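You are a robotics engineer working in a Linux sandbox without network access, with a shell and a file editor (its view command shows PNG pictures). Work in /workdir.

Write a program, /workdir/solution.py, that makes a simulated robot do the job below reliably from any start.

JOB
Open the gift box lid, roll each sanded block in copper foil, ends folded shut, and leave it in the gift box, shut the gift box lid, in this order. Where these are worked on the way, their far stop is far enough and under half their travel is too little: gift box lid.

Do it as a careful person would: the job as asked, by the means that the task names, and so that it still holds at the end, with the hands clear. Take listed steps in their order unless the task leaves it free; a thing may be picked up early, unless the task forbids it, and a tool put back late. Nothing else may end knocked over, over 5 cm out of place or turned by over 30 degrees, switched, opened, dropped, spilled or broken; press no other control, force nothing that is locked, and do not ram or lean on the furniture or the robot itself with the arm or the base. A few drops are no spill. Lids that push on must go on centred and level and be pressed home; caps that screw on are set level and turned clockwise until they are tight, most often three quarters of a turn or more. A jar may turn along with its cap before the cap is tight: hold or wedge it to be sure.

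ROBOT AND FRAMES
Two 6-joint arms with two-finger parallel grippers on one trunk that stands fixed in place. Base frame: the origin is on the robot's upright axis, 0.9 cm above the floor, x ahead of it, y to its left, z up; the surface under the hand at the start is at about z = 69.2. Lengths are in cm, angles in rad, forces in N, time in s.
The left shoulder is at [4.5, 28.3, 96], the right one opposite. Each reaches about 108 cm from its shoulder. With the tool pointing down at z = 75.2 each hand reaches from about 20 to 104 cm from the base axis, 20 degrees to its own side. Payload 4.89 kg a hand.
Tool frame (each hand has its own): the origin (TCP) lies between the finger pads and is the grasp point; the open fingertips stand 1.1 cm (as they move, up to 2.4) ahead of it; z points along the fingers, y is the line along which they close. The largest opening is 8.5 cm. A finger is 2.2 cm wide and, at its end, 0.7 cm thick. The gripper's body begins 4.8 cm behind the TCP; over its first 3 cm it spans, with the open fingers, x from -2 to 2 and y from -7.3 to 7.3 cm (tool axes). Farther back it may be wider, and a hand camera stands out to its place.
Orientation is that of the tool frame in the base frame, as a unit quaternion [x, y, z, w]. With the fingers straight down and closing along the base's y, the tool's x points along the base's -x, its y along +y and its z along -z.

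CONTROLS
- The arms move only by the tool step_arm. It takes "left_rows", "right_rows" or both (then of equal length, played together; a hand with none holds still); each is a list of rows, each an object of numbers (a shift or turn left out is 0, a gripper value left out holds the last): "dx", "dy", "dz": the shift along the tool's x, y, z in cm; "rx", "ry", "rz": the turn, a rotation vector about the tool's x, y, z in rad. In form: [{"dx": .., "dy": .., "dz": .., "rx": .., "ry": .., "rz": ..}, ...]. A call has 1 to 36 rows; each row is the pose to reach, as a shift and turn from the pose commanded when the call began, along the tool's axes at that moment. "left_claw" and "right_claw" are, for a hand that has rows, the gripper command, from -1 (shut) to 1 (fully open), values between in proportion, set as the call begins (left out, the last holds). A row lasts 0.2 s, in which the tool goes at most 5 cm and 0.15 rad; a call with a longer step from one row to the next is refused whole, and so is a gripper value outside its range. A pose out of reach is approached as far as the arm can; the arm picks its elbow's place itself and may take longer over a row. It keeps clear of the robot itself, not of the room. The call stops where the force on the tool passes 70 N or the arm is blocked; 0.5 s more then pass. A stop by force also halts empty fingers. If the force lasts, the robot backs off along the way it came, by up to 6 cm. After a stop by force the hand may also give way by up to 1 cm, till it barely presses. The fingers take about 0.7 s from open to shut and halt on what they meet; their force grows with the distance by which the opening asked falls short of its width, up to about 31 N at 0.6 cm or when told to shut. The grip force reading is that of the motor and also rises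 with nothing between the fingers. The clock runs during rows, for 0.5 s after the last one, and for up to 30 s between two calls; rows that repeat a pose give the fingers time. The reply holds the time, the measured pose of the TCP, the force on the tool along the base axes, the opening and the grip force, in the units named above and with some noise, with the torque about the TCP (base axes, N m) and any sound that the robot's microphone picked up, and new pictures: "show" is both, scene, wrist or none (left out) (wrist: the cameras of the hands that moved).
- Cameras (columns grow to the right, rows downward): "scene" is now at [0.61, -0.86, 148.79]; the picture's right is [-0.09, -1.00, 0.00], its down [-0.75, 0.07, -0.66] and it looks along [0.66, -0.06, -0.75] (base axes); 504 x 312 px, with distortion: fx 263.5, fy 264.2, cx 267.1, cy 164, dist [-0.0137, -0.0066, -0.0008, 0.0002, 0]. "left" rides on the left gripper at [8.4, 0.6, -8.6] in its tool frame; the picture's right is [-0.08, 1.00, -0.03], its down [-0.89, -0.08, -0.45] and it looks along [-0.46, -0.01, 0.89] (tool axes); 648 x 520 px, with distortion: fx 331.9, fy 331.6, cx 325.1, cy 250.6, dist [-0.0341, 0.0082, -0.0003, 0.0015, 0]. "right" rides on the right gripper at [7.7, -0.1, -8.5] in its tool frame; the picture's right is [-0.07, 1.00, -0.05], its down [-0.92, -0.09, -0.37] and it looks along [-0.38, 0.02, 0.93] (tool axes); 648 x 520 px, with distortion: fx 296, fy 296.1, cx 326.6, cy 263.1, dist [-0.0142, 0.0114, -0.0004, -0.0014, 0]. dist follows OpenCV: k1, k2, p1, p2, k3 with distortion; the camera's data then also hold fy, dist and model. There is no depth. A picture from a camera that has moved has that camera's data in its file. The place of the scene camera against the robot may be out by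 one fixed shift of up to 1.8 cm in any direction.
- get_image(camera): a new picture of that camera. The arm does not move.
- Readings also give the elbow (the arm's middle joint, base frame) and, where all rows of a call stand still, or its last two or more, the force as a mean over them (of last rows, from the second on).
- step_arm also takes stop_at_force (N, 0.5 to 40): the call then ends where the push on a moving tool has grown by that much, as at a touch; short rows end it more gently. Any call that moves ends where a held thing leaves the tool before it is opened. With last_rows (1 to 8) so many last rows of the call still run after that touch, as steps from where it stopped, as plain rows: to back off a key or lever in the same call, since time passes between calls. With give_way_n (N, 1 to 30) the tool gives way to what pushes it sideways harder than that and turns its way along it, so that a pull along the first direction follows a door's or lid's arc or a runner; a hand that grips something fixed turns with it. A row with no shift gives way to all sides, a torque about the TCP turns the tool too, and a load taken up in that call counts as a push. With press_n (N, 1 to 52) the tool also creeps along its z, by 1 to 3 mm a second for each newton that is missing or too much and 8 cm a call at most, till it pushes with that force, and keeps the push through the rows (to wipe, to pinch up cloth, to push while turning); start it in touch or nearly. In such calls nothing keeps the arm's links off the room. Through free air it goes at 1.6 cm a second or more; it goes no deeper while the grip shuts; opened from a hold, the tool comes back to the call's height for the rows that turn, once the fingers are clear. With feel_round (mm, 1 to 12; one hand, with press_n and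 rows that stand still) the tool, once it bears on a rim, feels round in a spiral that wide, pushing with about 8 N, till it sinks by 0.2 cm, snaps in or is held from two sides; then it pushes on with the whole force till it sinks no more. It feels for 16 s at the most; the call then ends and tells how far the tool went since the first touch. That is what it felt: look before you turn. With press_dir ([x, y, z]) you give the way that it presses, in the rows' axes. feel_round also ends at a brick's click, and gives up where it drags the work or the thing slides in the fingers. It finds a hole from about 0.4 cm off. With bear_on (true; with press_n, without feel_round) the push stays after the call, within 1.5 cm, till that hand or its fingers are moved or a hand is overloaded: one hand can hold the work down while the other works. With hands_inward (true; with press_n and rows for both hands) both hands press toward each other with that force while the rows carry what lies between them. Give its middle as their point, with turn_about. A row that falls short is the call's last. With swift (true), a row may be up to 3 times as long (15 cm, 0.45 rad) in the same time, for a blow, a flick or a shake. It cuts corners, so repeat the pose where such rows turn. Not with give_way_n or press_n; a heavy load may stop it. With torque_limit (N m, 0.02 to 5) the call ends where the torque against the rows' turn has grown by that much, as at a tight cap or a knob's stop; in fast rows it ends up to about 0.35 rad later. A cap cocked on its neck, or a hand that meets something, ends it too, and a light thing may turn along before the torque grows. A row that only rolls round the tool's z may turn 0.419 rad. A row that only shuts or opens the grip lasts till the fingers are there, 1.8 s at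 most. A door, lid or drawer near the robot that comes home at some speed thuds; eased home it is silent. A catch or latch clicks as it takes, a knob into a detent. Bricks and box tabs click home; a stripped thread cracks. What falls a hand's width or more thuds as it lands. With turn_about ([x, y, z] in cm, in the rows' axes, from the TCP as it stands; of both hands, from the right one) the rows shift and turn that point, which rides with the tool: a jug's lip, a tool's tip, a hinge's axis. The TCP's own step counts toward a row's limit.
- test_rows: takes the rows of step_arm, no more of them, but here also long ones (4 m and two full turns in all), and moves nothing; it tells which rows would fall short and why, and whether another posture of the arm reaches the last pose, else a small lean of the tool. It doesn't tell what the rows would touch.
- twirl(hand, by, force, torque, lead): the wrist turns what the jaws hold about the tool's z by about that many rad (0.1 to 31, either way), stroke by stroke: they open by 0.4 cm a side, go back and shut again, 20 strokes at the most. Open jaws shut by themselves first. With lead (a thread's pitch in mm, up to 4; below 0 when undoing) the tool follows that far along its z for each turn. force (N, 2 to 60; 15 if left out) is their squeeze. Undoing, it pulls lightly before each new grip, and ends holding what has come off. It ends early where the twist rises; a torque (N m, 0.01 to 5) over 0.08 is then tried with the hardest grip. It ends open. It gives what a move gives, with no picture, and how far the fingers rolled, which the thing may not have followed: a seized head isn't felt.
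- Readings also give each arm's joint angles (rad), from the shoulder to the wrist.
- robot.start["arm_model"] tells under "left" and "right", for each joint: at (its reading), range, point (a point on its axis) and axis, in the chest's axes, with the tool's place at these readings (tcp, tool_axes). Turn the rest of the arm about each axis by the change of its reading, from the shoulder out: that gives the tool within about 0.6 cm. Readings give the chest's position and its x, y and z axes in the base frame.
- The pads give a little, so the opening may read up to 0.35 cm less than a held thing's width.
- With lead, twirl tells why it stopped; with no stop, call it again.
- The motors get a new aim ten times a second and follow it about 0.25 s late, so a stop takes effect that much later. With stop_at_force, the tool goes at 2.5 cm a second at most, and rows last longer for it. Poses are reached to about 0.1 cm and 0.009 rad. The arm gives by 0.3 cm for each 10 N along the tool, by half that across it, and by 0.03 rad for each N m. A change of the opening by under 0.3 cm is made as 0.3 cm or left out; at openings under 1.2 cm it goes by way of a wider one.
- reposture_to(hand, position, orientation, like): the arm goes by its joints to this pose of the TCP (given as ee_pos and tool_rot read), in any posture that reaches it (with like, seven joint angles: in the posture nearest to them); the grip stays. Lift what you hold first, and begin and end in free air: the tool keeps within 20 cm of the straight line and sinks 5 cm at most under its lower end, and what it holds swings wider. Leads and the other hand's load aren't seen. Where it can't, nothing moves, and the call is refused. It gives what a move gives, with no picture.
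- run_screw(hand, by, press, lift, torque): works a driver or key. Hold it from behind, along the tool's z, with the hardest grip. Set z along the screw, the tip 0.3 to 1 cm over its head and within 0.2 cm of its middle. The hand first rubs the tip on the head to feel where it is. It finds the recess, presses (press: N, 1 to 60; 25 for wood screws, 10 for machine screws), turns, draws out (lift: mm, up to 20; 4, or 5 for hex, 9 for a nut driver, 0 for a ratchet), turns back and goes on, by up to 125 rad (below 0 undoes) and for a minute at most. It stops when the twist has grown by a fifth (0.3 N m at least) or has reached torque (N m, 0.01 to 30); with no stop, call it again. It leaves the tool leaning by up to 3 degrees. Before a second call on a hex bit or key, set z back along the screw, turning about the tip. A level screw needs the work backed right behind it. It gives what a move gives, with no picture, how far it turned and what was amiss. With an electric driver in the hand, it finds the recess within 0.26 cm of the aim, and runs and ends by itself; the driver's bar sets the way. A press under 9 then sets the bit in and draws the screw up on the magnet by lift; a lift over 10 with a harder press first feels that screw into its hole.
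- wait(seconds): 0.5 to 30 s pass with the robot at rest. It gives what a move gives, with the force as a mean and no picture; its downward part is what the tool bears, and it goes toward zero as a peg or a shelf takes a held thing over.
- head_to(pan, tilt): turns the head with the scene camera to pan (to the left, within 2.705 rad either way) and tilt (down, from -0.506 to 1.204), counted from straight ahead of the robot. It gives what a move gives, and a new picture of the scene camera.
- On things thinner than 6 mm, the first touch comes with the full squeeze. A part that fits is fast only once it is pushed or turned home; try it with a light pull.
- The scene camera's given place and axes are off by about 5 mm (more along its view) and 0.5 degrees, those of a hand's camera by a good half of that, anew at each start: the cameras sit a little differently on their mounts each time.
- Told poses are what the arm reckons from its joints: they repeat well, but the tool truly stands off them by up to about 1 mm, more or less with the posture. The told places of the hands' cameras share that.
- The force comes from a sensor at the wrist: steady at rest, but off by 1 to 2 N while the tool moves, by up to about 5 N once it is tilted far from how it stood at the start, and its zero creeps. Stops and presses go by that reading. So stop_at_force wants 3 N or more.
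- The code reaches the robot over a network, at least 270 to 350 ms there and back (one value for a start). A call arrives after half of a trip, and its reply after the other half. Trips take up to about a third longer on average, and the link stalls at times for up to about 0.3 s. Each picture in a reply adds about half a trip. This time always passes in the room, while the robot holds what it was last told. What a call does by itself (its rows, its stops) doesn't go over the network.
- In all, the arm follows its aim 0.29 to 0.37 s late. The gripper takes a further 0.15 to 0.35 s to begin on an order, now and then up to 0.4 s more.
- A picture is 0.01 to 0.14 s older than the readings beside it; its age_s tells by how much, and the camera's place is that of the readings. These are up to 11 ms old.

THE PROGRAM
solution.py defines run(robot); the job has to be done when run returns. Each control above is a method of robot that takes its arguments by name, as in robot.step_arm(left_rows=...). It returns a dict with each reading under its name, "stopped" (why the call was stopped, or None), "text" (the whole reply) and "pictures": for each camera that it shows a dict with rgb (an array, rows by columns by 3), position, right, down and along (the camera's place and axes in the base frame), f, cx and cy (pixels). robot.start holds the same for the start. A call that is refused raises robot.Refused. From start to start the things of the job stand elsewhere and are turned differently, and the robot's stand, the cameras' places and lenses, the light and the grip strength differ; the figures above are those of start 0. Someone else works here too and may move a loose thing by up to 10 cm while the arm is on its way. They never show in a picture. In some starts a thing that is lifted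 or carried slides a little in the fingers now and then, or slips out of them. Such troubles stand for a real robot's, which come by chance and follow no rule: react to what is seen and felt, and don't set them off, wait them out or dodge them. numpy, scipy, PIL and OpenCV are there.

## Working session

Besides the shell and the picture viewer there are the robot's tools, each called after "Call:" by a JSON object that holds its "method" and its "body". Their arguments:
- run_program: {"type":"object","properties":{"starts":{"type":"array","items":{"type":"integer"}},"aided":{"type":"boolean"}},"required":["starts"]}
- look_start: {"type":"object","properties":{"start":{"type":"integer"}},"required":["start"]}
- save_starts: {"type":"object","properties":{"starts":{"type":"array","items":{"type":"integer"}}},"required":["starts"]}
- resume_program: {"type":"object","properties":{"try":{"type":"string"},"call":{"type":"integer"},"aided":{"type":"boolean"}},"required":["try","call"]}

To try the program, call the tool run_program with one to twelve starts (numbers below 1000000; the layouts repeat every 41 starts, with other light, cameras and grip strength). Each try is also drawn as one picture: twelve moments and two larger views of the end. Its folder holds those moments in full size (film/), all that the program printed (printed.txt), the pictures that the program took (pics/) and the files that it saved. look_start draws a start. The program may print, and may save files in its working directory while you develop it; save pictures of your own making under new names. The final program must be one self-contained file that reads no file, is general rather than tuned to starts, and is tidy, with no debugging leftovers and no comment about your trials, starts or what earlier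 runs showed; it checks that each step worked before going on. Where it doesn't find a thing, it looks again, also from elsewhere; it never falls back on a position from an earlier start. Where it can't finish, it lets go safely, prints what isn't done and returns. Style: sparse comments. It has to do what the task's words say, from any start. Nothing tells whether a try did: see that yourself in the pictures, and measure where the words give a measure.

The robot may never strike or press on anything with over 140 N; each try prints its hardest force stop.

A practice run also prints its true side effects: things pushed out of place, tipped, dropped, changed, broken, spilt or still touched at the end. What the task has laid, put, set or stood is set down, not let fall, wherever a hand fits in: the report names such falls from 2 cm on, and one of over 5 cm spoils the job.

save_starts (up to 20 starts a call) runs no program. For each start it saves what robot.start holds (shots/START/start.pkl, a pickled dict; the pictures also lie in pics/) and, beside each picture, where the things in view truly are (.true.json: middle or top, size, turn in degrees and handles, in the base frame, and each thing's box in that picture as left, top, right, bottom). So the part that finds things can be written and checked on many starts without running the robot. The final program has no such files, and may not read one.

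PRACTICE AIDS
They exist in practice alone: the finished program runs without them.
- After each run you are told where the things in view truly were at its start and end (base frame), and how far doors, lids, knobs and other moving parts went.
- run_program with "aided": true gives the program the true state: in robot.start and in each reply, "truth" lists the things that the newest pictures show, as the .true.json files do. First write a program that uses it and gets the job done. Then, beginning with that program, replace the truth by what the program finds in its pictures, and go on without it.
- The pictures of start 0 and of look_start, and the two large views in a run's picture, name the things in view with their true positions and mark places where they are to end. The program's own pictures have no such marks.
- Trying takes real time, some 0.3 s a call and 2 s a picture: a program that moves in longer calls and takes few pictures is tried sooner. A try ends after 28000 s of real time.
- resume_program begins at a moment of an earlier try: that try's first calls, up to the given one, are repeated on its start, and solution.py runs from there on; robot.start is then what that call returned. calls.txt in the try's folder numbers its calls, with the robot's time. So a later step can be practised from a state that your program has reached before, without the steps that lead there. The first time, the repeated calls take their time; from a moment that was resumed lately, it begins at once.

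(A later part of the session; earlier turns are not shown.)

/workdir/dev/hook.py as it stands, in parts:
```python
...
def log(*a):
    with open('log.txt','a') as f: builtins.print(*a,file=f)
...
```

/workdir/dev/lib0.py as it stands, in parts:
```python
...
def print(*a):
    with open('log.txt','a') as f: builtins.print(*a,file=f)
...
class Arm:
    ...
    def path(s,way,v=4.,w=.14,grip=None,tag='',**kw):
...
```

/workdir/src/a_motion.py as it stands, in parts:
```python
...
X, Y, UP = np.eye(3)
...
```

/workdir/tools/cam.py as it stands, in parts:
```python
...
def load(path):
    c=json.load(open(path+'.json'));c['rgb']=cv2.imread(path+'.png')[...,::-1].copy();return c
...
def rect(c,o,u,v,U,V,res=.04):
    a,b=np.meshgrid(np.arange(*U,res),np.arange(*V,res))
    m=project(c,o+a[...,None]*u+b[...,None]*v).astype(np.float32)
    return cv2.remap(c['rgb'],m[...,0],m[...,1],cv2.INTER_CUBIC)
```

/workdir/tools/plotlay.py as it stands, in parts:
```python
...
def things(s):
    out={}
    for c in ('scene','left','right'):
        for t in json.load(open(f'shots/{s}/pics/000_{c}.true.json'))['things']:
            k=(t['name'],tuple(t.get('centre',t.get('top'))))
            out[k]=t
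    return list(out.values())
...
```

```bash
cd /workdir && cat src/d_wrap.py src/e_main.py
```

```text
# ---------------------------------------------------------------- wrapping
# Sheet and parcel frames: x is the way the block rolls, y runs along the block.

FLAP = 4.2       # foil left before the block
SPAN = 2.6       # each hand's distance from the middle of the block while rolling
HOLD_LEAN = 0.6
SHORT, GAPE, WIPE = 0.6, 2.0, False


def seat(sheet, width=2.6):
    return sheet.pose * Pose(X * (FLAP + (width - sheet.size[0]) / 2))


def across_grip(width, side, lean=0.0, along=0.0):
    """A grip across something that lies on the table, in its own frame."""
    return Pose((0, side * along, 0.3 + PAD[0] * abs(np.sin(lean))), leaning(side, lean)).back(tip(width))


def holds(arm, width):
    return -0.35 < arm.opening - width < 0.75


def roll_grip(arm, centre, angle, size, back=0.0, out=0.0):
    width, height = size
    pose = Pose(centre + Y * arm.side * (SPAN + out), leaning(arm.side, 0, angle))
    return pose.back(tip(width) - height / 2 + SHORT + back)


def roll_plan(rig, frame):
    """How far to pull the block back and to skew the hands' swing, after the room this leaves."""
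    best = None
    for pull, bias in ((0, 0), (2, 0), (4, 0), (5.5, 0), (5.5, -0.1), (5.5, -0.2)):
        place = frame * Pose(-X * pull)
        reach = min(arm.room(place * roll_grip(arm, (1.2, 0, 3.4), QUARTER / 2 + bias, (2.6, 1.8), 2.5))
                    for arm in rig.arms)
        option = min(reach, place.p[0] - 48, 17 - abs(place.p[1]), 30 * (0.32 - abs(place.yaw))), pull, bias
        best = max(best or option, option)
        if reach > 1:
            break
    return best


def station(rig, sheet, obstacles, top):
    """The nearest free place for the sheet where both hands can roll, after its cost."""
    half = sheet.size[:2] / 2
    yaw = np.clip(sheet.pose.yaw, -0.27, 0.27)
    shifts = sorted(itertools.product(range(0, 27, 2), range(-28, 29, 2)), key=np.linalg.norm)
    best = np.inf, sheet.pose
    for shift in shifts:
        cost = 0.1 * np.linalg.norm(shift) + any(shift)
        if cost >= best[0]:
            break
        moved = Thing(level(sheet.pose.to_base((*shift, 0)), yaw), sheet.size)
        room, _, bias = roll_plan(rig, seat(moved))
        free = min(outside(obstacles, sheet.pose.toward(moved.pose, s), -half, half) for s in steps(0, 1, 5))
        cost += (2 * max(0, 0.5 + 0.5 * any(shift) - room) - 6 * bias + 2 * max(0, 1 - free)
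                 + 2 * max(0, -inside(moved.outline(), top)))
        if cost < best[0]:
            best = cost, moved.pose
    return best


def wrap_order(rig, sheets, blocks, top):
    """Pairs sheets with blocks, in the order that leaves each pair the most room."""
    options = []
    for order in itertools.product(itertools.permutations(sheets), itertools.permutations(blocks)):
        pairs, jobs, total = list(zip(*order)), [], 0
        for done, (sheet, block) in enumerate(pairs, 1):
            later = [thing.outline() for pair in pairs[done:] for thing in pair]
            cost, place = station(rig, sheet, np.vstack([np.zeros(3), *later]), top)
            total += cost + 0.05 * np.linalg.norm(block.pose.p - sheet.pose.p)
            jobs.append((sheet, block, place))
        options.append((total, jobs))
    return min(options, key=lambda option: option[0])[1]


def transfer_plan(rig, thing, goal):
    """The hand that carries a block or parcel to the goal, with its poses at both ends."""
    options = []
    for arm, side, lean, yaw in itertools.product(rig.arms, (1, -1), (0, 0.3, -0.3, 0.6, -0.6), (0, np.pi)):
        grip = across_grip(thing.size[0], side, lean)
        first, last = thing.pose * grip, goal * level((0, 0, 0), yaw) * grip
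        room = arm.room(first, last, first + UP * 9, last + UP * 9)
        handy = 0.01 * arm.side * (first.p[1] + last.p[1] + 3 * last.R[1, 0])
        options.append((min(room, 2) - abs(lean) + handy, arm, first, last))
    return max(options, key=lambda option: option[0])[1:]


def pick_up(arm, pose, width):
    arm.travel(pose + UP * 3.5, grip=width + 2.8)
    if not arm.move(pose, speed=0.5, stop_at_force=8):
        arm.move(grip=0)
    gripped = holds(arm, width)
    if not gripped:
        arm.move(3, grip=width + 2.8)
    arm.move(arm.goal + UP * 1.5, arm.goal + UP * 6)
    return gripped and holds(arm, width)


def set_down(arm, pose, width):
    """Tells whether the load was still in the hand when it got there."""
    arm.travel(pose + UP * 6)
    held = holds(arm, width)
    if held:
        arm.move(pose + UP * 0.05, speed=0.5, stop_at_force=8)
        held = holds(arm, width)
    arm.move(3, arm.goal + UP * 1.5, arm.goal + UP * 8, grip=arm.opening + 1)
    return held


def lay_block(rig, block, sheet):
    arm, first, last = transfer_plan(rig, block, seat(sheet, block.size[0]))
    return pick_up(arm, first, block.size[0]) and set_down(arm, last, block.size[0])


def seated(block, sheet):
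    off = seat(sheet, block.size[0]).inverse() * block.pose
    return abs(off.p[0]) < 0.5 and abs(off.p[1]) < 0.5 and abs(wrapped(off.yaw, np.pi)) < 0.05


def slide_sheet(rig, sheet, place):
    """Drags the sheet, with its block, under two fingertips."""
    arm = rig.nearer(sheet.pose.p)
    fingers = Pose((3.3, 0, tip(6)), leaning(arm.side, 0))
    arm.travel(sheet.pose * fingers + UP * 0.7, grip=6)
    arm.touch(-UP, 1.4)
    arm.move(4, place * sheet.pose.inverse() * arm.goal, speed=1.0, press_n=9)
    arm.ease_off()


def raise_flap(rig, arm, sheet, block):
    """Lifts the near edge with the open fingers' sides and lays it over the block."""
    helper = rig.other(arm)
    width, _, height = block.size
    shoved = sheet.pose.R[:, 0] * 0.5
    edge = sheet.pose * Pose(-X * sheet.size[0] / 2) + shoved
    frame = level(block.pose.p + shoved, edge.yaw)
    flap = edge.to_own(frame.p)[0] - width / 2

    def fork(x, z):
        return edge * Pose((x - PAD[0], 0, z + tip(WIDE)), aim(-UP, -X))

    arm.travel(fork(-1.3, 0.6), grip=WIDE)
    arm.touch(-UP, 1.2)
    edge.p[2] = frame.p[2] = arm.pose.p[2] - tip(WIDE)
    arm.move(fork(-1.3, 0.02), fork(0, 0.02), speed=0.4)

    pin = edge * fingertip(X * 15, aim((-0.25, 0.5 * arm.side, -1), Y * helper.side))
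    aside = edge.R[:, 1] * helper.side
    helper.move(*helper.route(pin + (UP + aside) * 6), pin + UP * 0.5, grip=0)
    helper.touch(-UP, 1.1, 4)
    helper.move(helper.goal + UP * -0.12)

    radius = flap - 1
    arc = [(0.2 + 0.25 * a + radius * (1 - np.cos(a)), radius * np.sin(a) + 0.02) for a in np.linspace(0, 1.7, 16)]
    x, z = arc[-1]
    arc += [(x + (flap + 1.6 - x) * np.sin(a), height + 0.5 + (z - height - 0.5) * np.cos(a))
            for a in steps(0, QUARTER, 7)]
    x, z = arc[-1]
    arm.move(*(fork(*point) for point in (*arc, (x - 2, z + 1.2), (x - 2, 7))), speed=0.9)
    rig.move({helper: [pin + UP * 2, pin + UP * 12 + aside * 14], arm: [2, fork(x - 2, 9)]})
    return frame


def straddle(arm, frame, width):
    """Closes in from far apart, which also lays the foil against the block."""
    pose = frame * across_grip(width, arm.side, along=SPAN)
    arm.move(*arm.route(pose + UP * 3, 9), pose, grip=8)
    arm.move(grip=0)


def quarter_turn(rig, giver, frame, size, bias, lifts):
    """The giver tips the block forward by a quarter, dipping it to crease the foil, and hands it over."""
    taker = rig.other(giver)
    first, last = bias - QUARTER / 2, bias + QUARTER / 2
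    low = UP * (size[1] / 2 + 0.35)
    before, after = (lift and np.array([1.2, 0, lift]) for lift in lifts)

    def giving(centre, angle, *offsets):
        return frame * roll_grip(giver, centre, angle, size, *offsets)

    def taking(centre, angle, *offsets):
        return frame * roll_grip(taker, centre, angle, size[::-1], *offsets)

    way = []
    if lifts[0] > 3:
        way += [giving(before, angle) for angle in steps(first, 0, 7)]
        way += [giving(low + (before - low) * s, 0) for s in (0.6, 0.25, 0, 0)]
    elif lifts[0]:
        way += [giving(low + (before - low) * np.sin(QUARTER * s), first * s) for s in (*steps(1, 0, 7), 0)]
    if not lifts[1]:
        giver.move(*way)
        return giver
    way += [giving(low + (after - low) * np.sin(QUARTER * s), last * s) for s in steps(0, 1, 6)]
    ready = taker.rows([taking(after + UP * 2, 0, 5, 14), taking(after, first, 5, 12)], 4)
    if WIPE and not lifts[0]:
        def fork(back, out=0.0, gap=0.25):
            point = size[1] / 2 + gap + PAD[0], giver.side * (0.6 - out), size[0] / 2 + back + tip(WIDE)
            return frame * Pose(after, turn(Y, first)) * Pose(point, aim(-UP, -X))

        rig.move({giver: way, taker: [*taker.route(fork(5, 16), 0), fork(5, 8), fork(5, 3), fork(5), fork(2)]}, {taker: WIDE})
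        taker.move(fork(-2.2), fork(-1, 0, 0.6), fork(6, 0, 0.6), speed=0.9)
        way = [giver.goal]
        ready = taker.rows(taker.route(taking(after, first, 6, 8), 0), 4)
    closing = ((5, 8), (5, 4), (5, 1), (4.5, 0), (3.5, 0), (2.3, 0), (1.1, 0), (0, 0))
    rig.move({giver: way, taker: [*ready, max(0, len(way) - len(ready)),
                                  *(taking(after, first, *offsets) for offsets in closing)]},
             {taker: size[1] + GAPE})
    taker.move(grip=0)
    leaving = ((1, 0), (2.5, 0), (4, 3), (5, 7.5), (5, 12))
    giver.move(4, *(giving(after, last, *offsets) for offsets in leaving), grip=size[0] + 1.3)
    return taker


def roll_up(rig, arm, frame, block):
    """Turns the block hand over hand, so that it winds up the sheet. Returns where it then lies."""
    size = block.size[[0, 2]]
    straddle(arm, frame, size[0])
    if not holds(arm, size[0]):
        raise Trouble("the block is not under the flap")
    _, pull, bias = roll_plan(rig, frame)
    if pull:
        frame = frame * Pose(-X * pull)
        arm.move(arm.goal + UP * 0.2, arm.goal + UP * 0.2 + frame.R[:, 0] * -pull, speed=1.0)
    lifts = 0, 3.4, 3.4, 2.5, 2.5, 0
    for count in range(5):
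        arm = quarter_turn(rig, arm, frame, size, bias, lifts[count:count + 2])
        size = size[::-1] if count < 4 else size
        if not holds(arm, size[0]):
            raise Trouble("the block slipped while it was rolled")
    arm.move(3, arm.goal + UP * 2, arm.goal + UP * 9, grip=size[0] + 1.5)
    return frame


def hold_parcel(arm, parcel, along):
    width = parcel.size[0]
    pose = parcel.pose * across_grip(width, arm.side, HOLD_LEAN, along)
    arm.move(*arm.route(pose.back(6), 8), pose.back(3), pose.back(1), pose, grip=width + 2.6)
    return pose


def fold_end(arm, parcel):
    """Pinches the open tube into a fin, folds the fin aside and presses it to the block's end."""
    end = parcel.pose * Pose(Y * arm.side * parcel.size[1] / 2)

    def fingers(out, z, angle=0.0, aside=0.0):
        return end * Pose((-aside, arm.side * out, tip() + z), turn(UP, arm.side * angle) @ leaning(arm.side, 0))

    # The fingers grow longer as they shut.
    arm.move(*arm.route(fingers(2.2, 4), 9), *(fingers(2.2, z) for z in (4, 2, 0.3, -0.85)), grip=7.5)
    arm.move(fingers(2.2, 0.1), speed=0.25, grip=3)
    arm.move(grip=0)
    pinched = arm.opening < 1
    if pinched:
        arm.move(*(fingers(1.1 + 1.1 * np.cos(a) + 0.1 * a, 0.15, a, 1.2 * np.sin(a)) for a in steps(0, 1.6, 12)))
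    free = arm.goal + end.R[:, 1] * arm.side * 0.3
    arm.move(free, 3, free + UP * 6, speed=1.5, grip=arm.opening + 0.8)
    if pinched:
        arm.move(*(fingers(4, z, QUARTER) for z in (6, 6, 3, 0.2)), grip=0)
        arm.move(fingers(0.85, 0.2, QUARTER), speed=0.5, stop_at_force=6)
        arm.move(*(fingers(*point, QUARTER) for point in ((1.5, 0.2), (2.3, 0.2), (3, 1), (3, 7))))
    return pinched


def fold_ends(rig, parcel, carrier):
    """Each hand shuts its end while the other holds. The carrier keeps the parcel; returns its grip."""
    helper = rig.other(carrier)
    hold_parcel(helper, parcel, 0)
    helper.move(grip=0)
    if not holds(helper, parcel.size[0]) or not fold_end(carrier, parcel):
        raise Trouble("an end is not folded")
    pose = hold_parcel(carrier, parcel, 3.5)
    helper.move(3, helper.goal.back(2), helper.goal.back(8), grip=parcel.size[0] + 1.6)
    carrier.move(grip=0)
    if not holds(carrier, parcel.size[0]) or not fold_end(helper, parcel):
        raise Trouble("an end is not folded")
    return parcel.pose.inverse() * pose


def slot(box, number):
    """Where a parcel is set down in the box: the first at the back, tilted to keep the hand off the wall."""
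    x, tilt = ((3.0, -0.2), (-2.7, 0.1))[number % 2]
    return box * Pose((x, 0, 0.26 + 1.4 * abs(tilt)), turn(Y, tilt))


# ---------------------------------------------------------------- the job

def near(pose, goal, distance, angle):
    return np.hypot(*(pose.p - goal.p)[:2]) < distance and abs(wrapped(pose.yaw - goal.yaw)) < angle


def open_box(rig, eye, jobs):
    place = None
    for _ in range(5):
        box, is_open = eye.find_box()
        if is_open:
            return
        place = place or work_place(rig, box, jobs, eye.top)
        try:
            if near(box, place, 1.0, 0.13):
                open_lid(rig, box)
            else:
                carry_box(rig, box, place)
        except Trouble:
            rig.withdraw()
    raise Trouble("the lid does not open")


def make_ready(rig, eye, sheet, block, place):
    """Lays the block on the sheet, and the sheet where it can be rolled."""
    slides = 0
    for _ in range(9):
        sheet = eye.find_sheet(sheet)
        block = eye.find_block(block)
        if not seated(block, sheet):
            if lay_block(rig, block, sheet):
                block = Thing(seat(sheet), block.size)
        elif slides < 2 and not near(sheet.pose, place, 1.2, 0.05):
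            slide_sheet(rig, sheet, place)
            sheet, slides = Thing(place, sheet.size), slides + 1
            block = Thing(seat(sheet), block.size)
        else:
            return sheet, block
    raise Trouble("a block does not lie right on its sheet")


def wrap(rig, eye, sheet, block, place):
    for _ in range(3):
        sheet, block = make_ready(rig, eye, sheet, block, place)
        arm = rig.nearer(sheet.pose.p)
        frame = raise_flap(rig, arm, sheet, block)
        if not eye.foil_before(frame):
            return Thing(roll_up(rig, arm, frame, block), block.size + (0.2, 0, 0.2))
    raise Trouble("the edge of a sheet does not come up")


def pack(rig, eye, parcel, number):
    box, _ = eye.find_box()
    parcel = eye.find_parcel(parcel)
    width, goal = parcel.size[0], slot(box, number)
    carrier = max(rig.arms, key=lambda arm: arm.room(goal * across_grip(width, arm.side, HOLD_LEAN, 3.5) + UP * 8))
    grip = fold_ends(rig, parcel, carrier)
    set_down(carrier, goal * grip, width)


def shut_box(rig, eye):
    for _ in range(4):
        box, is_open = eye.find_box()
        try:
            if not is_open:
                return press_lid(rig, box)
            lower_lid(rig, box)
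        except Trouble:
            rig.withdraw()
    raise Trouble("the lid does not shut")


def run(robot):
    rig = Rig(robot)
    eye = Eye(rig)
    jobs = wrap_order(rig, *eye.survey(), eye.top)
    open_box(rig, eye, jobs)
    for number, job in enumerate(jobs):
        pack(rig, eye, wrap(rig, eye, *job), number)
    shut_box(rig, eye)
    rig.withdraw()
```

```bash
cd /workdir && cat dev/hook.py dev/eye.py dev/t_one.py dev/t_roll.py tools/build.sh tools/sum.sh tools/off.py tools/cam.py; ls runs | tail -40; ls tools
```

```text
# ================= dev hooks
import builtins, os, re, time
def log(*a):
    with open('log.txt','a') as f: builtins.print(*a,file=f)
np.set_printoptions(precision=2,suppress=True,linewidth=200)
START=int((re.findall(r'start(\d+)',os.getcwd()) or [0])[0])
TRUTH={}
def truth(r,name,key='centre'):
    T=r.get('truth') or []
    if isinstance(T,dict): T=T.get('things',T)
    out=[]
    for t in T:
        if t['name']==name and key in t and all(t[key]!=o[key] for o in out): out.append(t)
    return out
class Spy:
    def __init__(s,robot): s._r=robot;s.start=robot.start;s.Refused=robot.Refused;s.last=robot.start;s.n=0
    def __getattr__(s,name):
        def call(**kw):
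            import sys
            r=getattr(s._r,name)(**kw);s.last=r;s.n+=1
            f=sys._getframe(1)
            while f.f_back and f.f_code.co_name in('step','move','both','touch','press','ease_off','<lambda>','travel','_st','mv'): f=f.f_back
            o=f"{s.n} [{r.get('time_s',0):.0f}] {f.f_code.co_name}"
            for h in('left','right'):
                if h+'_rows' in kw: o+=f" {h[0].upper()}{len(kw[h+'_rows'])} p{np.array(r[h+'_ee_pos'])} f{np.round(r[h+'_force'],0)} w{r[h+'_gripper_width']}"
            lid=truth(r,'gift box lid')
            if lid and LIDLOG: o+=f" lid {lid[0]['now']} pv{lid[0]['pivot']}"
            x=[re.sub(r'stopped in row (\d+).*as much as was asked.*',r'touch\1',l)[:150] for l in r['text'].split('\n') if l and (not l.startswith(('left','right','chest','head','time','pic','truth')) or 'reach' in l) and name=='step_arm']
            log(re.sub(' +',' ',o).replace('[ ','[').replace('. ',' ').replace('.]',']'),*x)
            return r
        return call
LIDLOG=True
SN=[0]
def snap(robot,cam,tag=''):
    r=robot.get_image(camera=cam); SN[0]+=1
    cv2.imwrite(f's{SN[0]:02d}_{tag}.png',r['pictures'][cam]['rgb'][...,::-1]);return r
def true_box(r,table=None):
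    lid=truth(r,'gift box lid')[0];pv=np.array(lid['pivot']);f=unit(np.cross(UP,lid['axis']))
    p=pv+f*6.9;p[2]=pv[2]-4.67 if table is None else table
    return level(p,heading(-f))
def true_sheets(r,table):
    o=[]
    for t in truth(r,'copper foil sheet'):
        c=np.array(t['own_corners'])
        if t['lies_open']>.9: o.append(Thing(level([*c.mean(0)[:2],table],heading(c[3]-c[0]+c[2]-c[1])),(17,19,0)))
    return o
def true_blocks(r,table):
    return [Thing(level([*t['centre'][:2],table],np.radians(t['yaw'])-QUARTER),(t['size'][1],t['size'][0],t['size'][2])) for t in truth(r,'sanded block')]
_ti=Trouble.__init__
def _t(s,*a): log('RAISE',*a);_ti(s,*a)
Trouble.__init__=_t
_step=Rig.step
def _st(s,parts,grips,options):
    r=_step(s,parts,grips,options)
    if DEVLOG: log('   dev',*[f"{a.name[0]}{a.pose.p-p[-1].p}{np.round(Rotation.from_matrix(a.pose.R@p[-1].R.T).as_rotvec()*1000)}" for a,p in parts.items()],'w',s.left.opening,s.right.opening)
    return r
Rig.step=_st;DEVLOG=False
# ================= aided eye
import pickle
def true_top(sh):
    F=level((sh[0].pose.p+sh[1].pose.p)/2,sh[0].pose.yaw)
    return F.to_base([(-14,-36,0),(67,-36,0),(67,38,0),(-14,38,0)])[:,:2]
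class Eye:
    def __init__(s,rig): s.rig=rig;s.seen=None
    def survey(s):
        r=s.rig.robot.start;s.box=true_box(r);s.rig.table=s.box.p[2]
        sh=true_sheets(r,s.rig.table);s.top=true_top(sh)
        return sh,true_blocks(r,s.rig.table)
    def view(s,point,tag,distance=18):
        rig=s.rig
        if s.seen and s.seen[0]==rig.robot.n and np.linalg.norm(s.seen[1]-point)<5: return s.seen[2]
        arm=rig.nearer(point)
        for lean in(0,-.25,-.5,-.75):
            pose=Pose(point,turn(Y,lean)@aim(-UP,-X)).back(distance)
            if arm.room(pose)>1: break
        arm.travel(pose,grip=WIDE)
        r=snap(rig.robot,arm.name,tag);s.seen=rig.robot.n,point,r
        pickle.dump(({k:v for k,v in r['pictures'][arm.name].items() if k!='rgb'},r.get('truth'),arm.name,arm.pose.p,arm.pose.R,rig.table),open(f's{SN[0]:02d}_{tag}.pkl','wb'))
        return r
    def find_box(s):
        r=s.view(s.box.p,'box',22);b=true_box(r,s.rig.table);lid=truth(r,'gift box lid')[0]
        log('SEE box moved',s.box.to_own(b.p)[:2],'at',b.p[:2],round(b.yaw,2),'lid',lid['now'],'dz',round(lid['pivot'][2]-4.67-s.rig.table,1));s.box=b
        return b,lid['now']>90
    def pick(s,things,old,tag):
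        t=min(things or [old],key=lambda t:np.linalg.norm(t.pose.p-old.pose.p))
        log('SEE',tag,old.pose.to_own(t.pose.p)[:2],round(wrapped(t.pose.yaw-old.pose.yaw,np.pi),3),'' if things else 'NONE');return t
    def find_sheet(s,old):
        r=s.view(old.pose.p,'sheet');o=[]
        for t in truth(r,'copper foil sheet'):
            c=np.array(t['own_corners']);o.append(Thing(level([*c.mean(0)[:2],s.rig.table],heading(c[3]-c[0]+c[2]-c[1])),(17,19,0)))
        return s.pick(o,old,'sheet')
    def find_block(s,old): return s.pick(true_blocks(s.view(old.pose.p,'block'),s.rig.table),old,'block')
    def corners(s,r,frame,tag):
        f=min(truth(r,'copper foil sheet'),key=lambda x:np.linalg.norm(x['centre']-frame.p));c=frame.to_own(f['own_corners'])
        log('SEE',tag,*np.round(c,1),[np.round(frame.to_own(b['centre']),1) for b in truth(r,'sanded block') if np.linalg.norm(b['centre']-frame.p)<8]);return c
    def foil_before(s,frame): return s.corners(s.view(frame.p,'flap'),frame,'flap')[:2,0].max()<-3.5
    def find_parcel(s,old): s.corners(s.view(old.pose.p,'tube'),old.pose,'tube');return old
LIDLOG=False
def run(robot):
    robot=Spy(robot);rig=Rig(robot);eye=Eye(rig)
    jobs=wrap_order(rig,*eye.survey(),eye.top)
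    try:
        open_box(rig,eye,jobs)
        pack(rig,eye,wrap(rig,eye,*jobs[0]),START%2)
        shut_box(rig,eye);eye.find_box()
    except Trouble as e: log('TROUBLE',e)
LIDLOG=False;DEVLOG=True
V=START//41
SHORT,GAPE,WIPE=[(.6,2,False),(.2,3,False),(.2,3,True)][V%3]
_q=quarter_turn;_mv=Rig.move
def quarter_turn(rig,giver,frame,size,bias,lifts):
    def mv(ways,grips={},**k):
        r=_mv(rig,ways,grips,**k)
        a=rig.other(giver) if list(ways)!=[giver] else giver
        p=snap(rig.robot,a.name,'q');b=[(np.round(frame.to_own(b['centre']),1),b['size']) for b in truth(p,'sanded block') if np.linalg.norm(b['centre']-frame.p)<9]
        log('Q',b,'w',giver.opening,rig.other(giver).opening,'f',np.round(giver.force),np.round(rig.other(giver).force));return r
    rig.move=lambda ways,grips={},speed=4.5,**k:mv(ways,grips,speed=speed,**k)
    try: return _q(rig,giver,frame,size,bias,lifts)
    finally: del rig.move
def run(robot):
    robot=Spy(robot);rig=Rig(robot);eye=Eye(rig)
    jobs=wrap_order(rig,*eye.survey(),eye.top)
    try: eye.find_parcel(wrap(rig,eye,*jobs[0]))
    except Trouble as e: log('TROUBLE',e)
#!/bin/sh
cd /workdir; cat src/*.py "$@" > solution.py; python3 -m py_compile solution.py
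#!/bin/sh
for d in /workdir/runs/$1_*; do echo "== ${d##*_}"; grep -E "SEE|RAISE|stopped|thud|reach" $d/log.txt | grep -vE "^SEE (sheet|block|box moved) \[0. 0.\]" | sed 's/SEE //; s/  */ /g; s/\[ /[/g; s/ \]/]/g; s/ at \[[^]]*\]//; s/ dz -*0.0//; s/ p\[.*stopped/ stopped/; s/array//g' | cut -c1-150 | tr '\n' ';'; echo; done
import sys,pickle,glob,types
sys.path.insert(0,'/workdir/tools')
from plotlay import things
exec(''.join(open(f).read() for f in sorted(glob.glob('/workdir/src/*.py'))+['/workdir/dev/hook.py']))
def scene(s):
    st=pickle.load(open(f'/workdir/shots/{s}/start.pkl','rb'));st['truth']=things(s)
    rig=Rig(types.SimpleNamespace(start=st));box=true_box(st);rig.table=box.p[2]
    return rig,box,true_sheets(st,rig.table),true_blocks(st,rig.table)
import json,numpy as np,cv2
def load(path):
    c=json.load(open(path+'.json'));c['rgb']=cv2.imread(path+'.png')[...,::-1].copy();return c
def project(c,P):
    d=np.asarray(P,float)-c['position'];z=d@c['along'];x=d@c['right']/z;y=d@c['down']/z
    k1,k2,p1,p2,k3=c['dist'];r=x*x+y*y;g=1+k1*r+k2*r*r+k3*r**3
    return np.stack([c['f']*(x*g+2*p1*x*y+p2*(r+2*x*x))+c['cx'],c['fy']*(y*g+p1*(r+2*y*y)+2*p2*x*y)+c['cy']],-1)
def rect(c,o,u,v,U,V,res=.04):
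    a,b=np.meshgrid(np.arange(*U,res),np.arange(*V,res))
    m=project(c,o+a[...,None]*u+b[...,None]*v).astype(np.float32)
    return cv2.remap(c['rgb'],m[...,0],m[...,1],cv2.INTER_CUBIC)
049_start45
049_start86
050_start1
050_start12
050_start29
050_start35
051_start12
051_start29
051_start35
052_start4
052_start45
052_start86
053_start11
053_start12
053_start29
053_start35
053_start38
053_start4
053_start5
053_start6
054_start1
054_start11
054_start12
054_start29
054_start35
054_start4
054_start5
054_start6
055_start0
055_start109
055_start17
055_start27
055_start41
055_start49
055_start58
055_start68
055_start8
055_start82
055_start90
055_start99
build.sh
cam.py
cols.py
film.py
layouts.py
mk.sh
mont.py
off.py
plotlay.py
strip.py
sum.sh
```

View /workdir/start0/pics/000_scene.png

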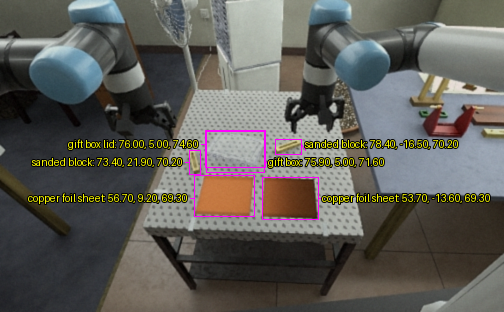

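```bash
cd /workdir && ls runs/05[345]_*/*.pkl | sed 's/.*_\([a-z]*\).pkl/\1/' | sort | uniq -c; cat tools/mont.py; ls shots/0 shots/0/pics; python3 - <<'E'
import glob,cv2,numpy as np
fs=sorted(glob.glob('runs/054_*/s*_box.png'))
print(len(fs))
first=[f for f in fs if 's01_' in f]
ims=[cv2.resize(cv2.imread(f),None,fx=.75,fy=.75,interpolation=cv2.INTER_AREA) for f in first[:8]]
cv2.imwrite('/tmp/m.png',np.vstack([np.hstack(ims[i:i+4]) for i in (0,4)]))
print(first)
E
```

```text
     44 block
    106 box
     17 flap
     82 sheet
     12 tube
import sys,cv2,numpy as np
# mont.py cols scale files...
c=int(sys.argv[1]);sc=float(sys.argv[2]);t=[cv2.imread(f) for f in sys.argv[3:]]
h=max(x.shape[0] for x in t);w=max(x.shape[1] for x in t)
o=[]
for x,f in zip(t,sys.argv[3:]):
    y=np.zeros((h,w,3),np.uint8);y[:x.shape[0],:x.shape[1]]=x
    y=cv2.resize(y,None,fx=sc,fy=sc,interpolation=cv2.INTER_AREA if sc<1 else cv2.INTER_CUBIC)
    cv2.putText(y,f.split('/')[-1][:-4],(3,12),0,.4,(0,255,0));o.append(y)
while len(o)%c:o.append(o[0]*0)
cv2.imwrite('/tmp/m.png',np.vstack([np.hstack(o[i:i+c]) for i in range(0,len(o),c)]))
shots/0:
pics
start.pkl

shots/0/pics:
000_left.json
000_left.png
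000_left.true.json
000_right.json
000_right.png
000_right.true.json
000_scene.json
000_scene.png
000_scene.true.json
47
['runs/054_start1/s01_box.png', 'runs/054_start11/s01_box.png', 'runs/054_start12/s01_box.png', 'runs/054_start29/s01_box.png', 'runs/054_start35/s01_box.png', 'runs/054_start4/s01_box.png', 'runs/054_start5/s01_box.png', 'runs/054_start6/s01_box.png']
```

View /tmp/m.png

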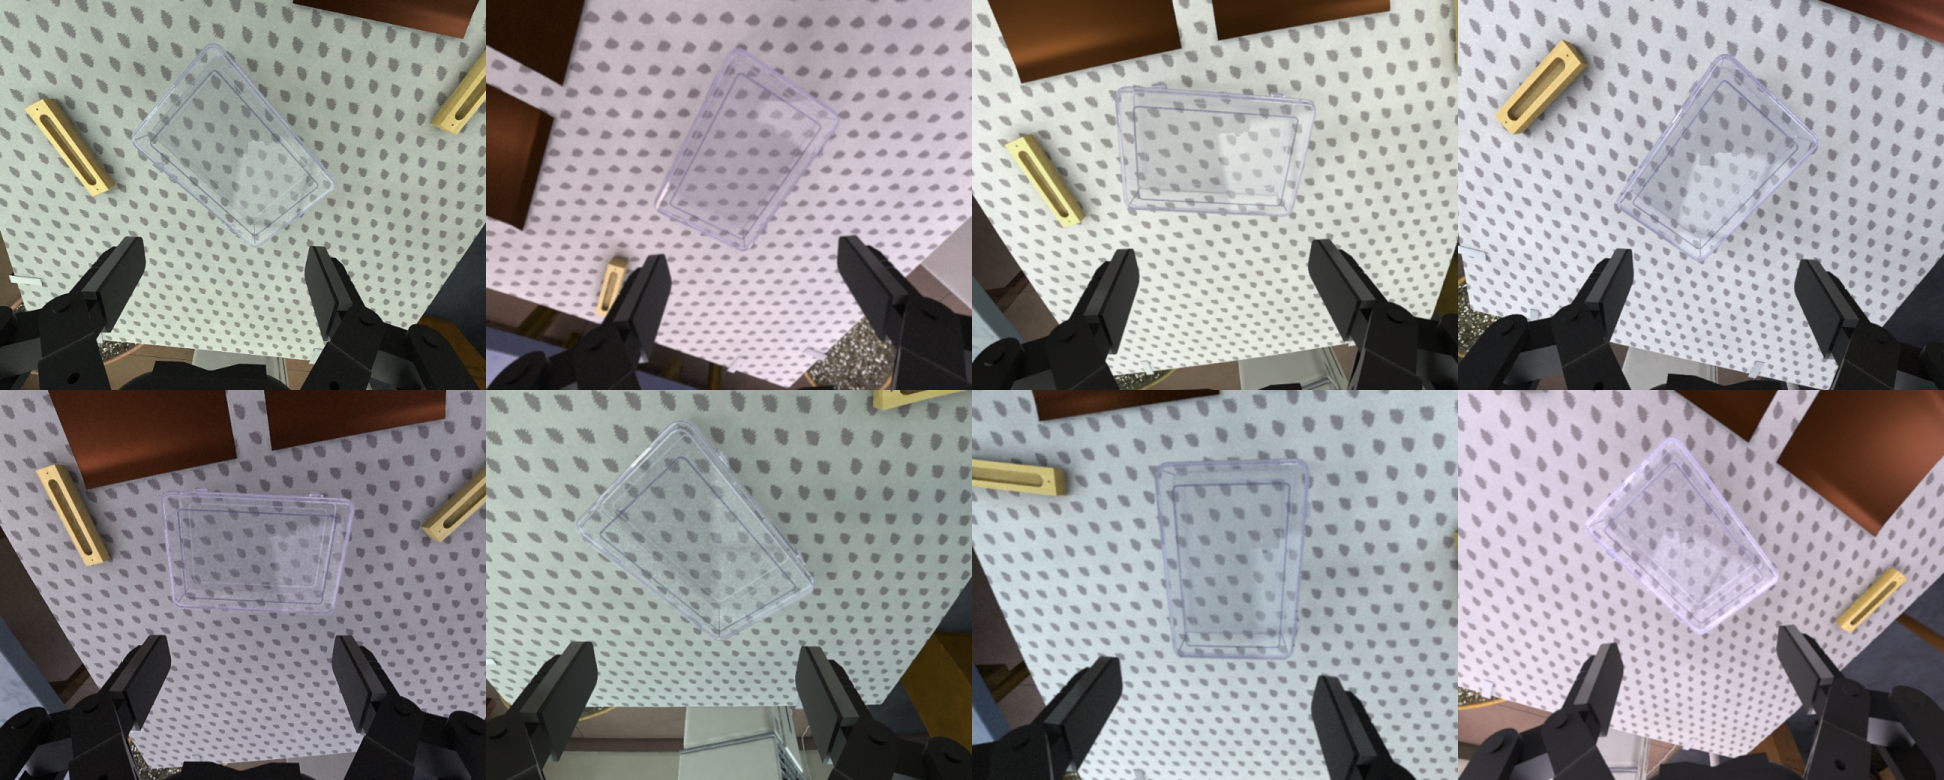

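```bash
cd /workdir && cat > /tmp/v1.py <<'E'
import glob,cv2,numpy as np
def tint(rgb):
    L=np.log(cv2.GaussianBlur(rgb.astype(np.float32),(0,0),.8)+4)
    lum=L.mean(-1); b=L[...,2]-L[...,:2].mean(-1); r=L[...,0]-L[...,1]
    ok=(abs(b-np.median(b))<.12)&(abs(r-np.median(r))<.1)&(lum>np.median(lum)-.7)
    w=ok.astype(np.float32)
    def hp(a,s): return a-cv2.GaussianBlur(a*w,(0,0),s)/np.maximum(cv2.GaussianBlur(w,(0,0),s),1e-3)
    A=np.stack([hp(lum,8),hp(r,8)],-1)
    k=np.linalg.lstsq(A[ok],hp(b,8)[ok],rcond=None)[0]
    print(k)
    t=b-A@k
    return np.where(ok,t-np.median(t[ok]),0)
fs=['runs/054_start%s/s01_box.png'%s for s in (1,11,35,4)]+[sorted(glob.glob('runs/054_start%s/s*_box.png'%s))[-3] for s in (1,11,12,4)]
ims=[cv2.resize(np.clip(tint(cv2.imread(f)[...,::-1])*1500+60,0,255).astype(np.uint8),None,fx=.75,fy=.75,interpolation=cv2.INTER_AREA) for f in fs]
cv2.imwrite('/tmp/m.png',np.vstack([np.hstack(ims[i:i+4]) for i in (0,4)]))
E
python3 /tmp/v1.py
```

```text
[-0.01099441 -0.34006998]
[-0.00627567 -0.03624499]
[-0.00326249  0.05624003]
[-0.02774643 -0.4139481 ]
[-0.00487599 -0.21588251]
[-0.00502469 -0.08395693]
[ 0.00391713 -0.23705383]
[-0.03448541 -0.49485418]
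```

View /tmp/m.png

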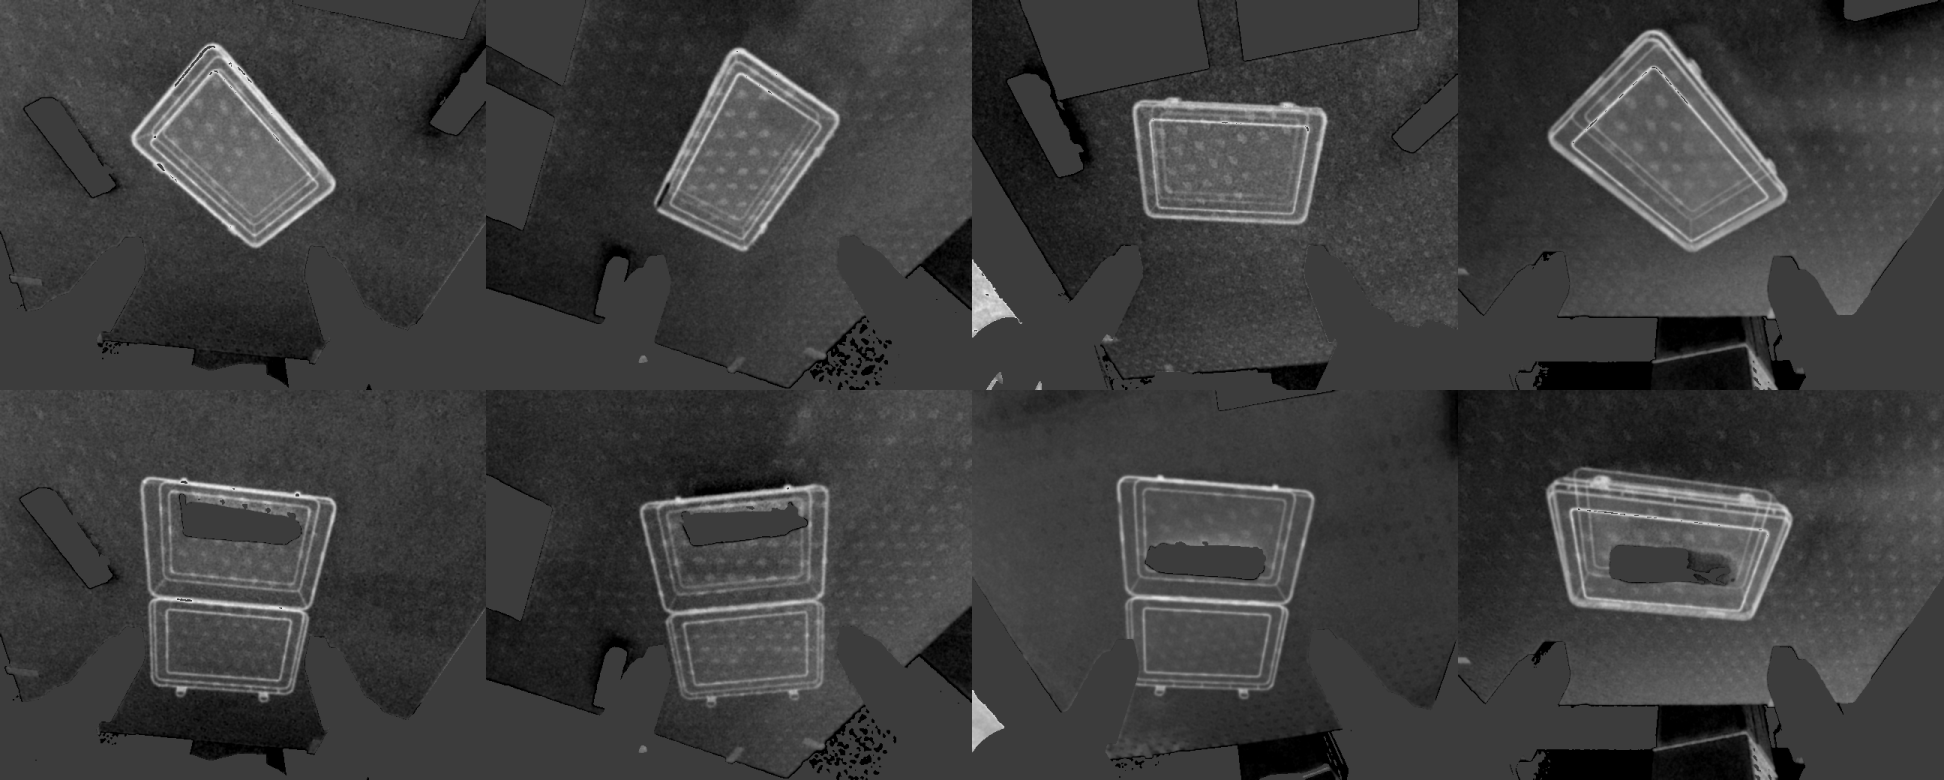

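```bash
cd /workdir && cat > /tmp/v2.py <<'E'
import glob,cv2,numpy as np,pickle,sys
sys.path.insert(0,'tools')
from cam import *
from scipy import ndimage
def tint(rgb):
    L=np.log(cv2.GaussianBlur(rgb.astype(np.float32),(0,0),.8)+4)
    return L[...,2]-L[...,:2].mean(-1)
rows=[]
for s in (0,1,4,5,11,12,29,35):
    st=pickle.load(open(f'shots/{s}/start.pkl','rb'));c={k:np.array(v) if k!='model' else v for k,v in st['pictures']['scene'].items()}
    im=rect(c,np.array([130,60,70.]),np.array([0,-1,0]),np.array([-1,0,0]),(0,120),(0,110),.5)
    t=tint(im);t=np.clip((t-np.median(t[60:150,80:160]))*2000+80,0,255).astype(np.uint8)
    rows.append(np.hstack([im[...,::-1],np.dstack([t]*3)]))
cv2.imwrite('/tmp/m.png',np.vstack([np.hstack(rows[i:i+4]) for i in (0,4)]))
E
python3 /tmp/v2.py
```

```text
(no output)
```

View /tmp/m.png

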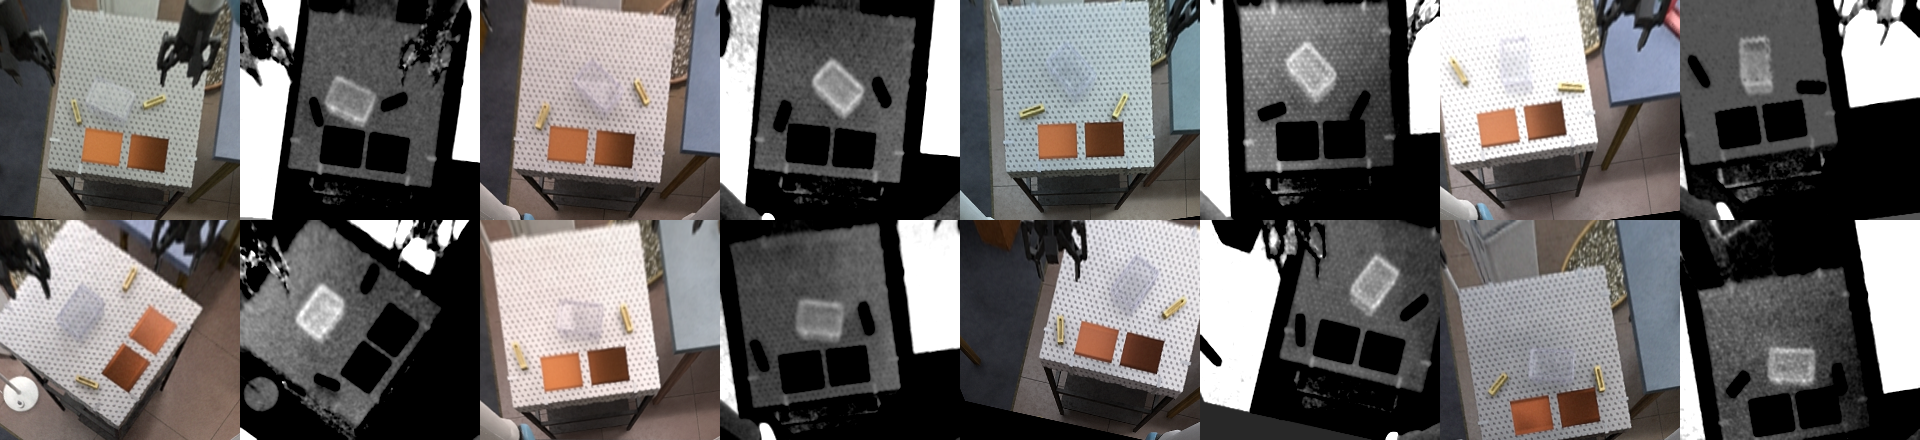

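```bash
cd /workdir && cat > /tmp/v3.py <<'E'
import sys;sys.path.insert(0,'tools')
from plotlay import things
import numpy as np
B=set();X=set();S=set()
for s in range(41):
    for t in things(s):
        if t['name']=='sanded block':B.add(tuple(t['size']))
        if t['name']=='gift box':X.add(tuple(t['size']))
        if t['name']=='copper foil sheet':S.add(tuple(t['size']))
print(sorted(B));print(X);print(S)
import glob,cv2
fs=sorted(glob.glob('runs/05[45]_*/s*_sheet.png'))[1::8][:6]+sorted(glob.glob('runs/05[45]_*/s*_flap.png'))[::6][:3]+sorted(glob.glob('runs/05[45]_*/s*_tube.png'))[::4][:3]
ims=[cv2.resize(cv2.imread(f),None,fx=.7,fy=.7,interpolation=cv2.INTER_AREA) for f in fs]
cv2.imwrite('/tmp/m.png',np.vstack([np.hstack(ims[i:i+4]) for i in (0,4,8)]))
E
python3 /tmp/v3.py
```

```text
Traceback (most recent call last):
  File "/tmp/v3.py", line 9, in <module>
    if t['name']=='copper foil sheet':S.add(tuple(t['size']))
                                                  ~^^^^^^^^
KeyError: 'size'
```

View /tmp/m.png

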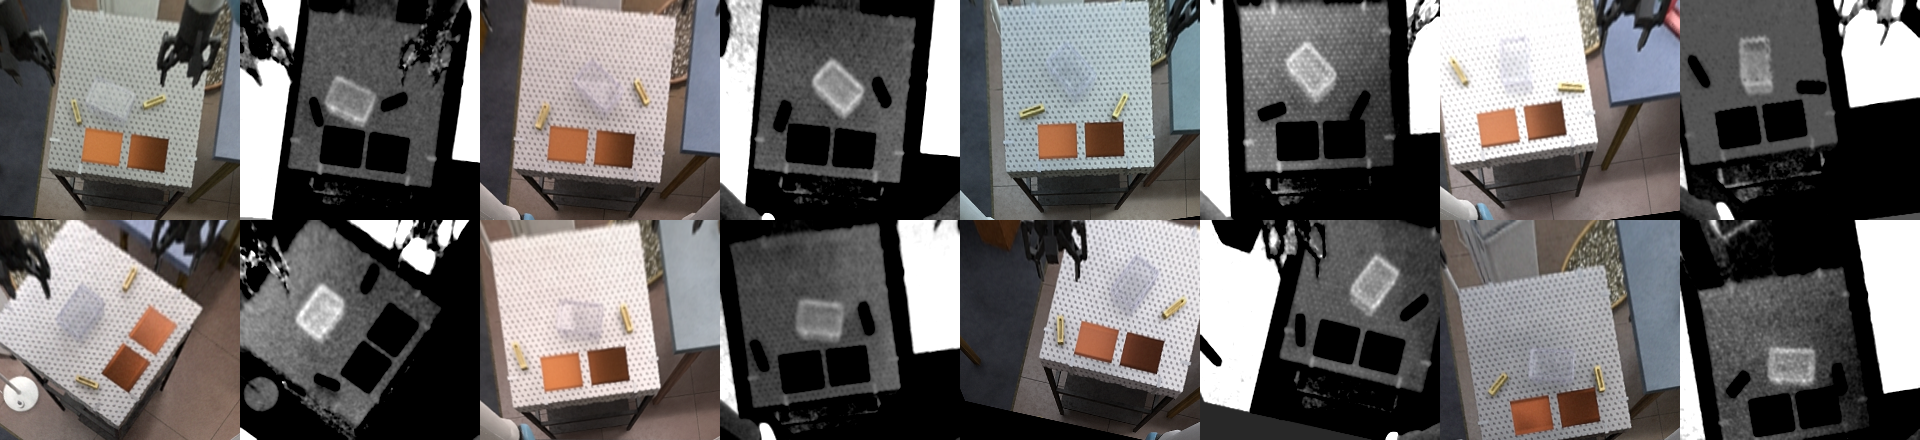

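```bash
cd /workdir && sed -i "s/S.add(tuple(t\['size'\]))/S.add(tuple(np.round(np.linalg.norm(np.diff(np.array(t['own_corners'])[:3],axis=0),axis=1)*2)\/2))/" /tmp/v3.py && python3 /tmp/v3.py
```

```text
[(11.1, 2.4, 1.7), (11.2, 2.4, 1.7), (11.2, 2.4, 1.8), (11.3, 2.4, 1.7), (11.3, 2.4, 1.8), (11.3, 2.5, 1.8), (11.5, 2.5, 1.7), (11.5, 2.5, 1.8), (11.6, 2.5, 1.7), (11.6, 2.5, 1.8), (11.7, 2.5, 1.8), (11.7, 2.5, 1.9), (11.9, 2.6, 1.7), (12.0, 2.6, 1.7), (12.0, 2.6, 1.8), (12.0, 2.6, 1.9), (12.1, 2.6, 1.8), (12.2, 2.6, 1.7), (12.2, 2.6, 1.8), (12.2, 2.6, 1.9), (12.4, 2.7, 1.8), (12.5, 2.7, 1.8), (12.7, 2.7, 1.7), (12.7, 2.8, 1.7), (12.8, 2.8, 1.8), (12.9, 2.8, 1.7), (12.9, 2.8, 1.9), (13.0, 2.8, 1.7)]
{(20.1, 13.8, 4.7), (18.9, 12.2)}
{(np.float64(19.0), np.float64(17.0))}
```

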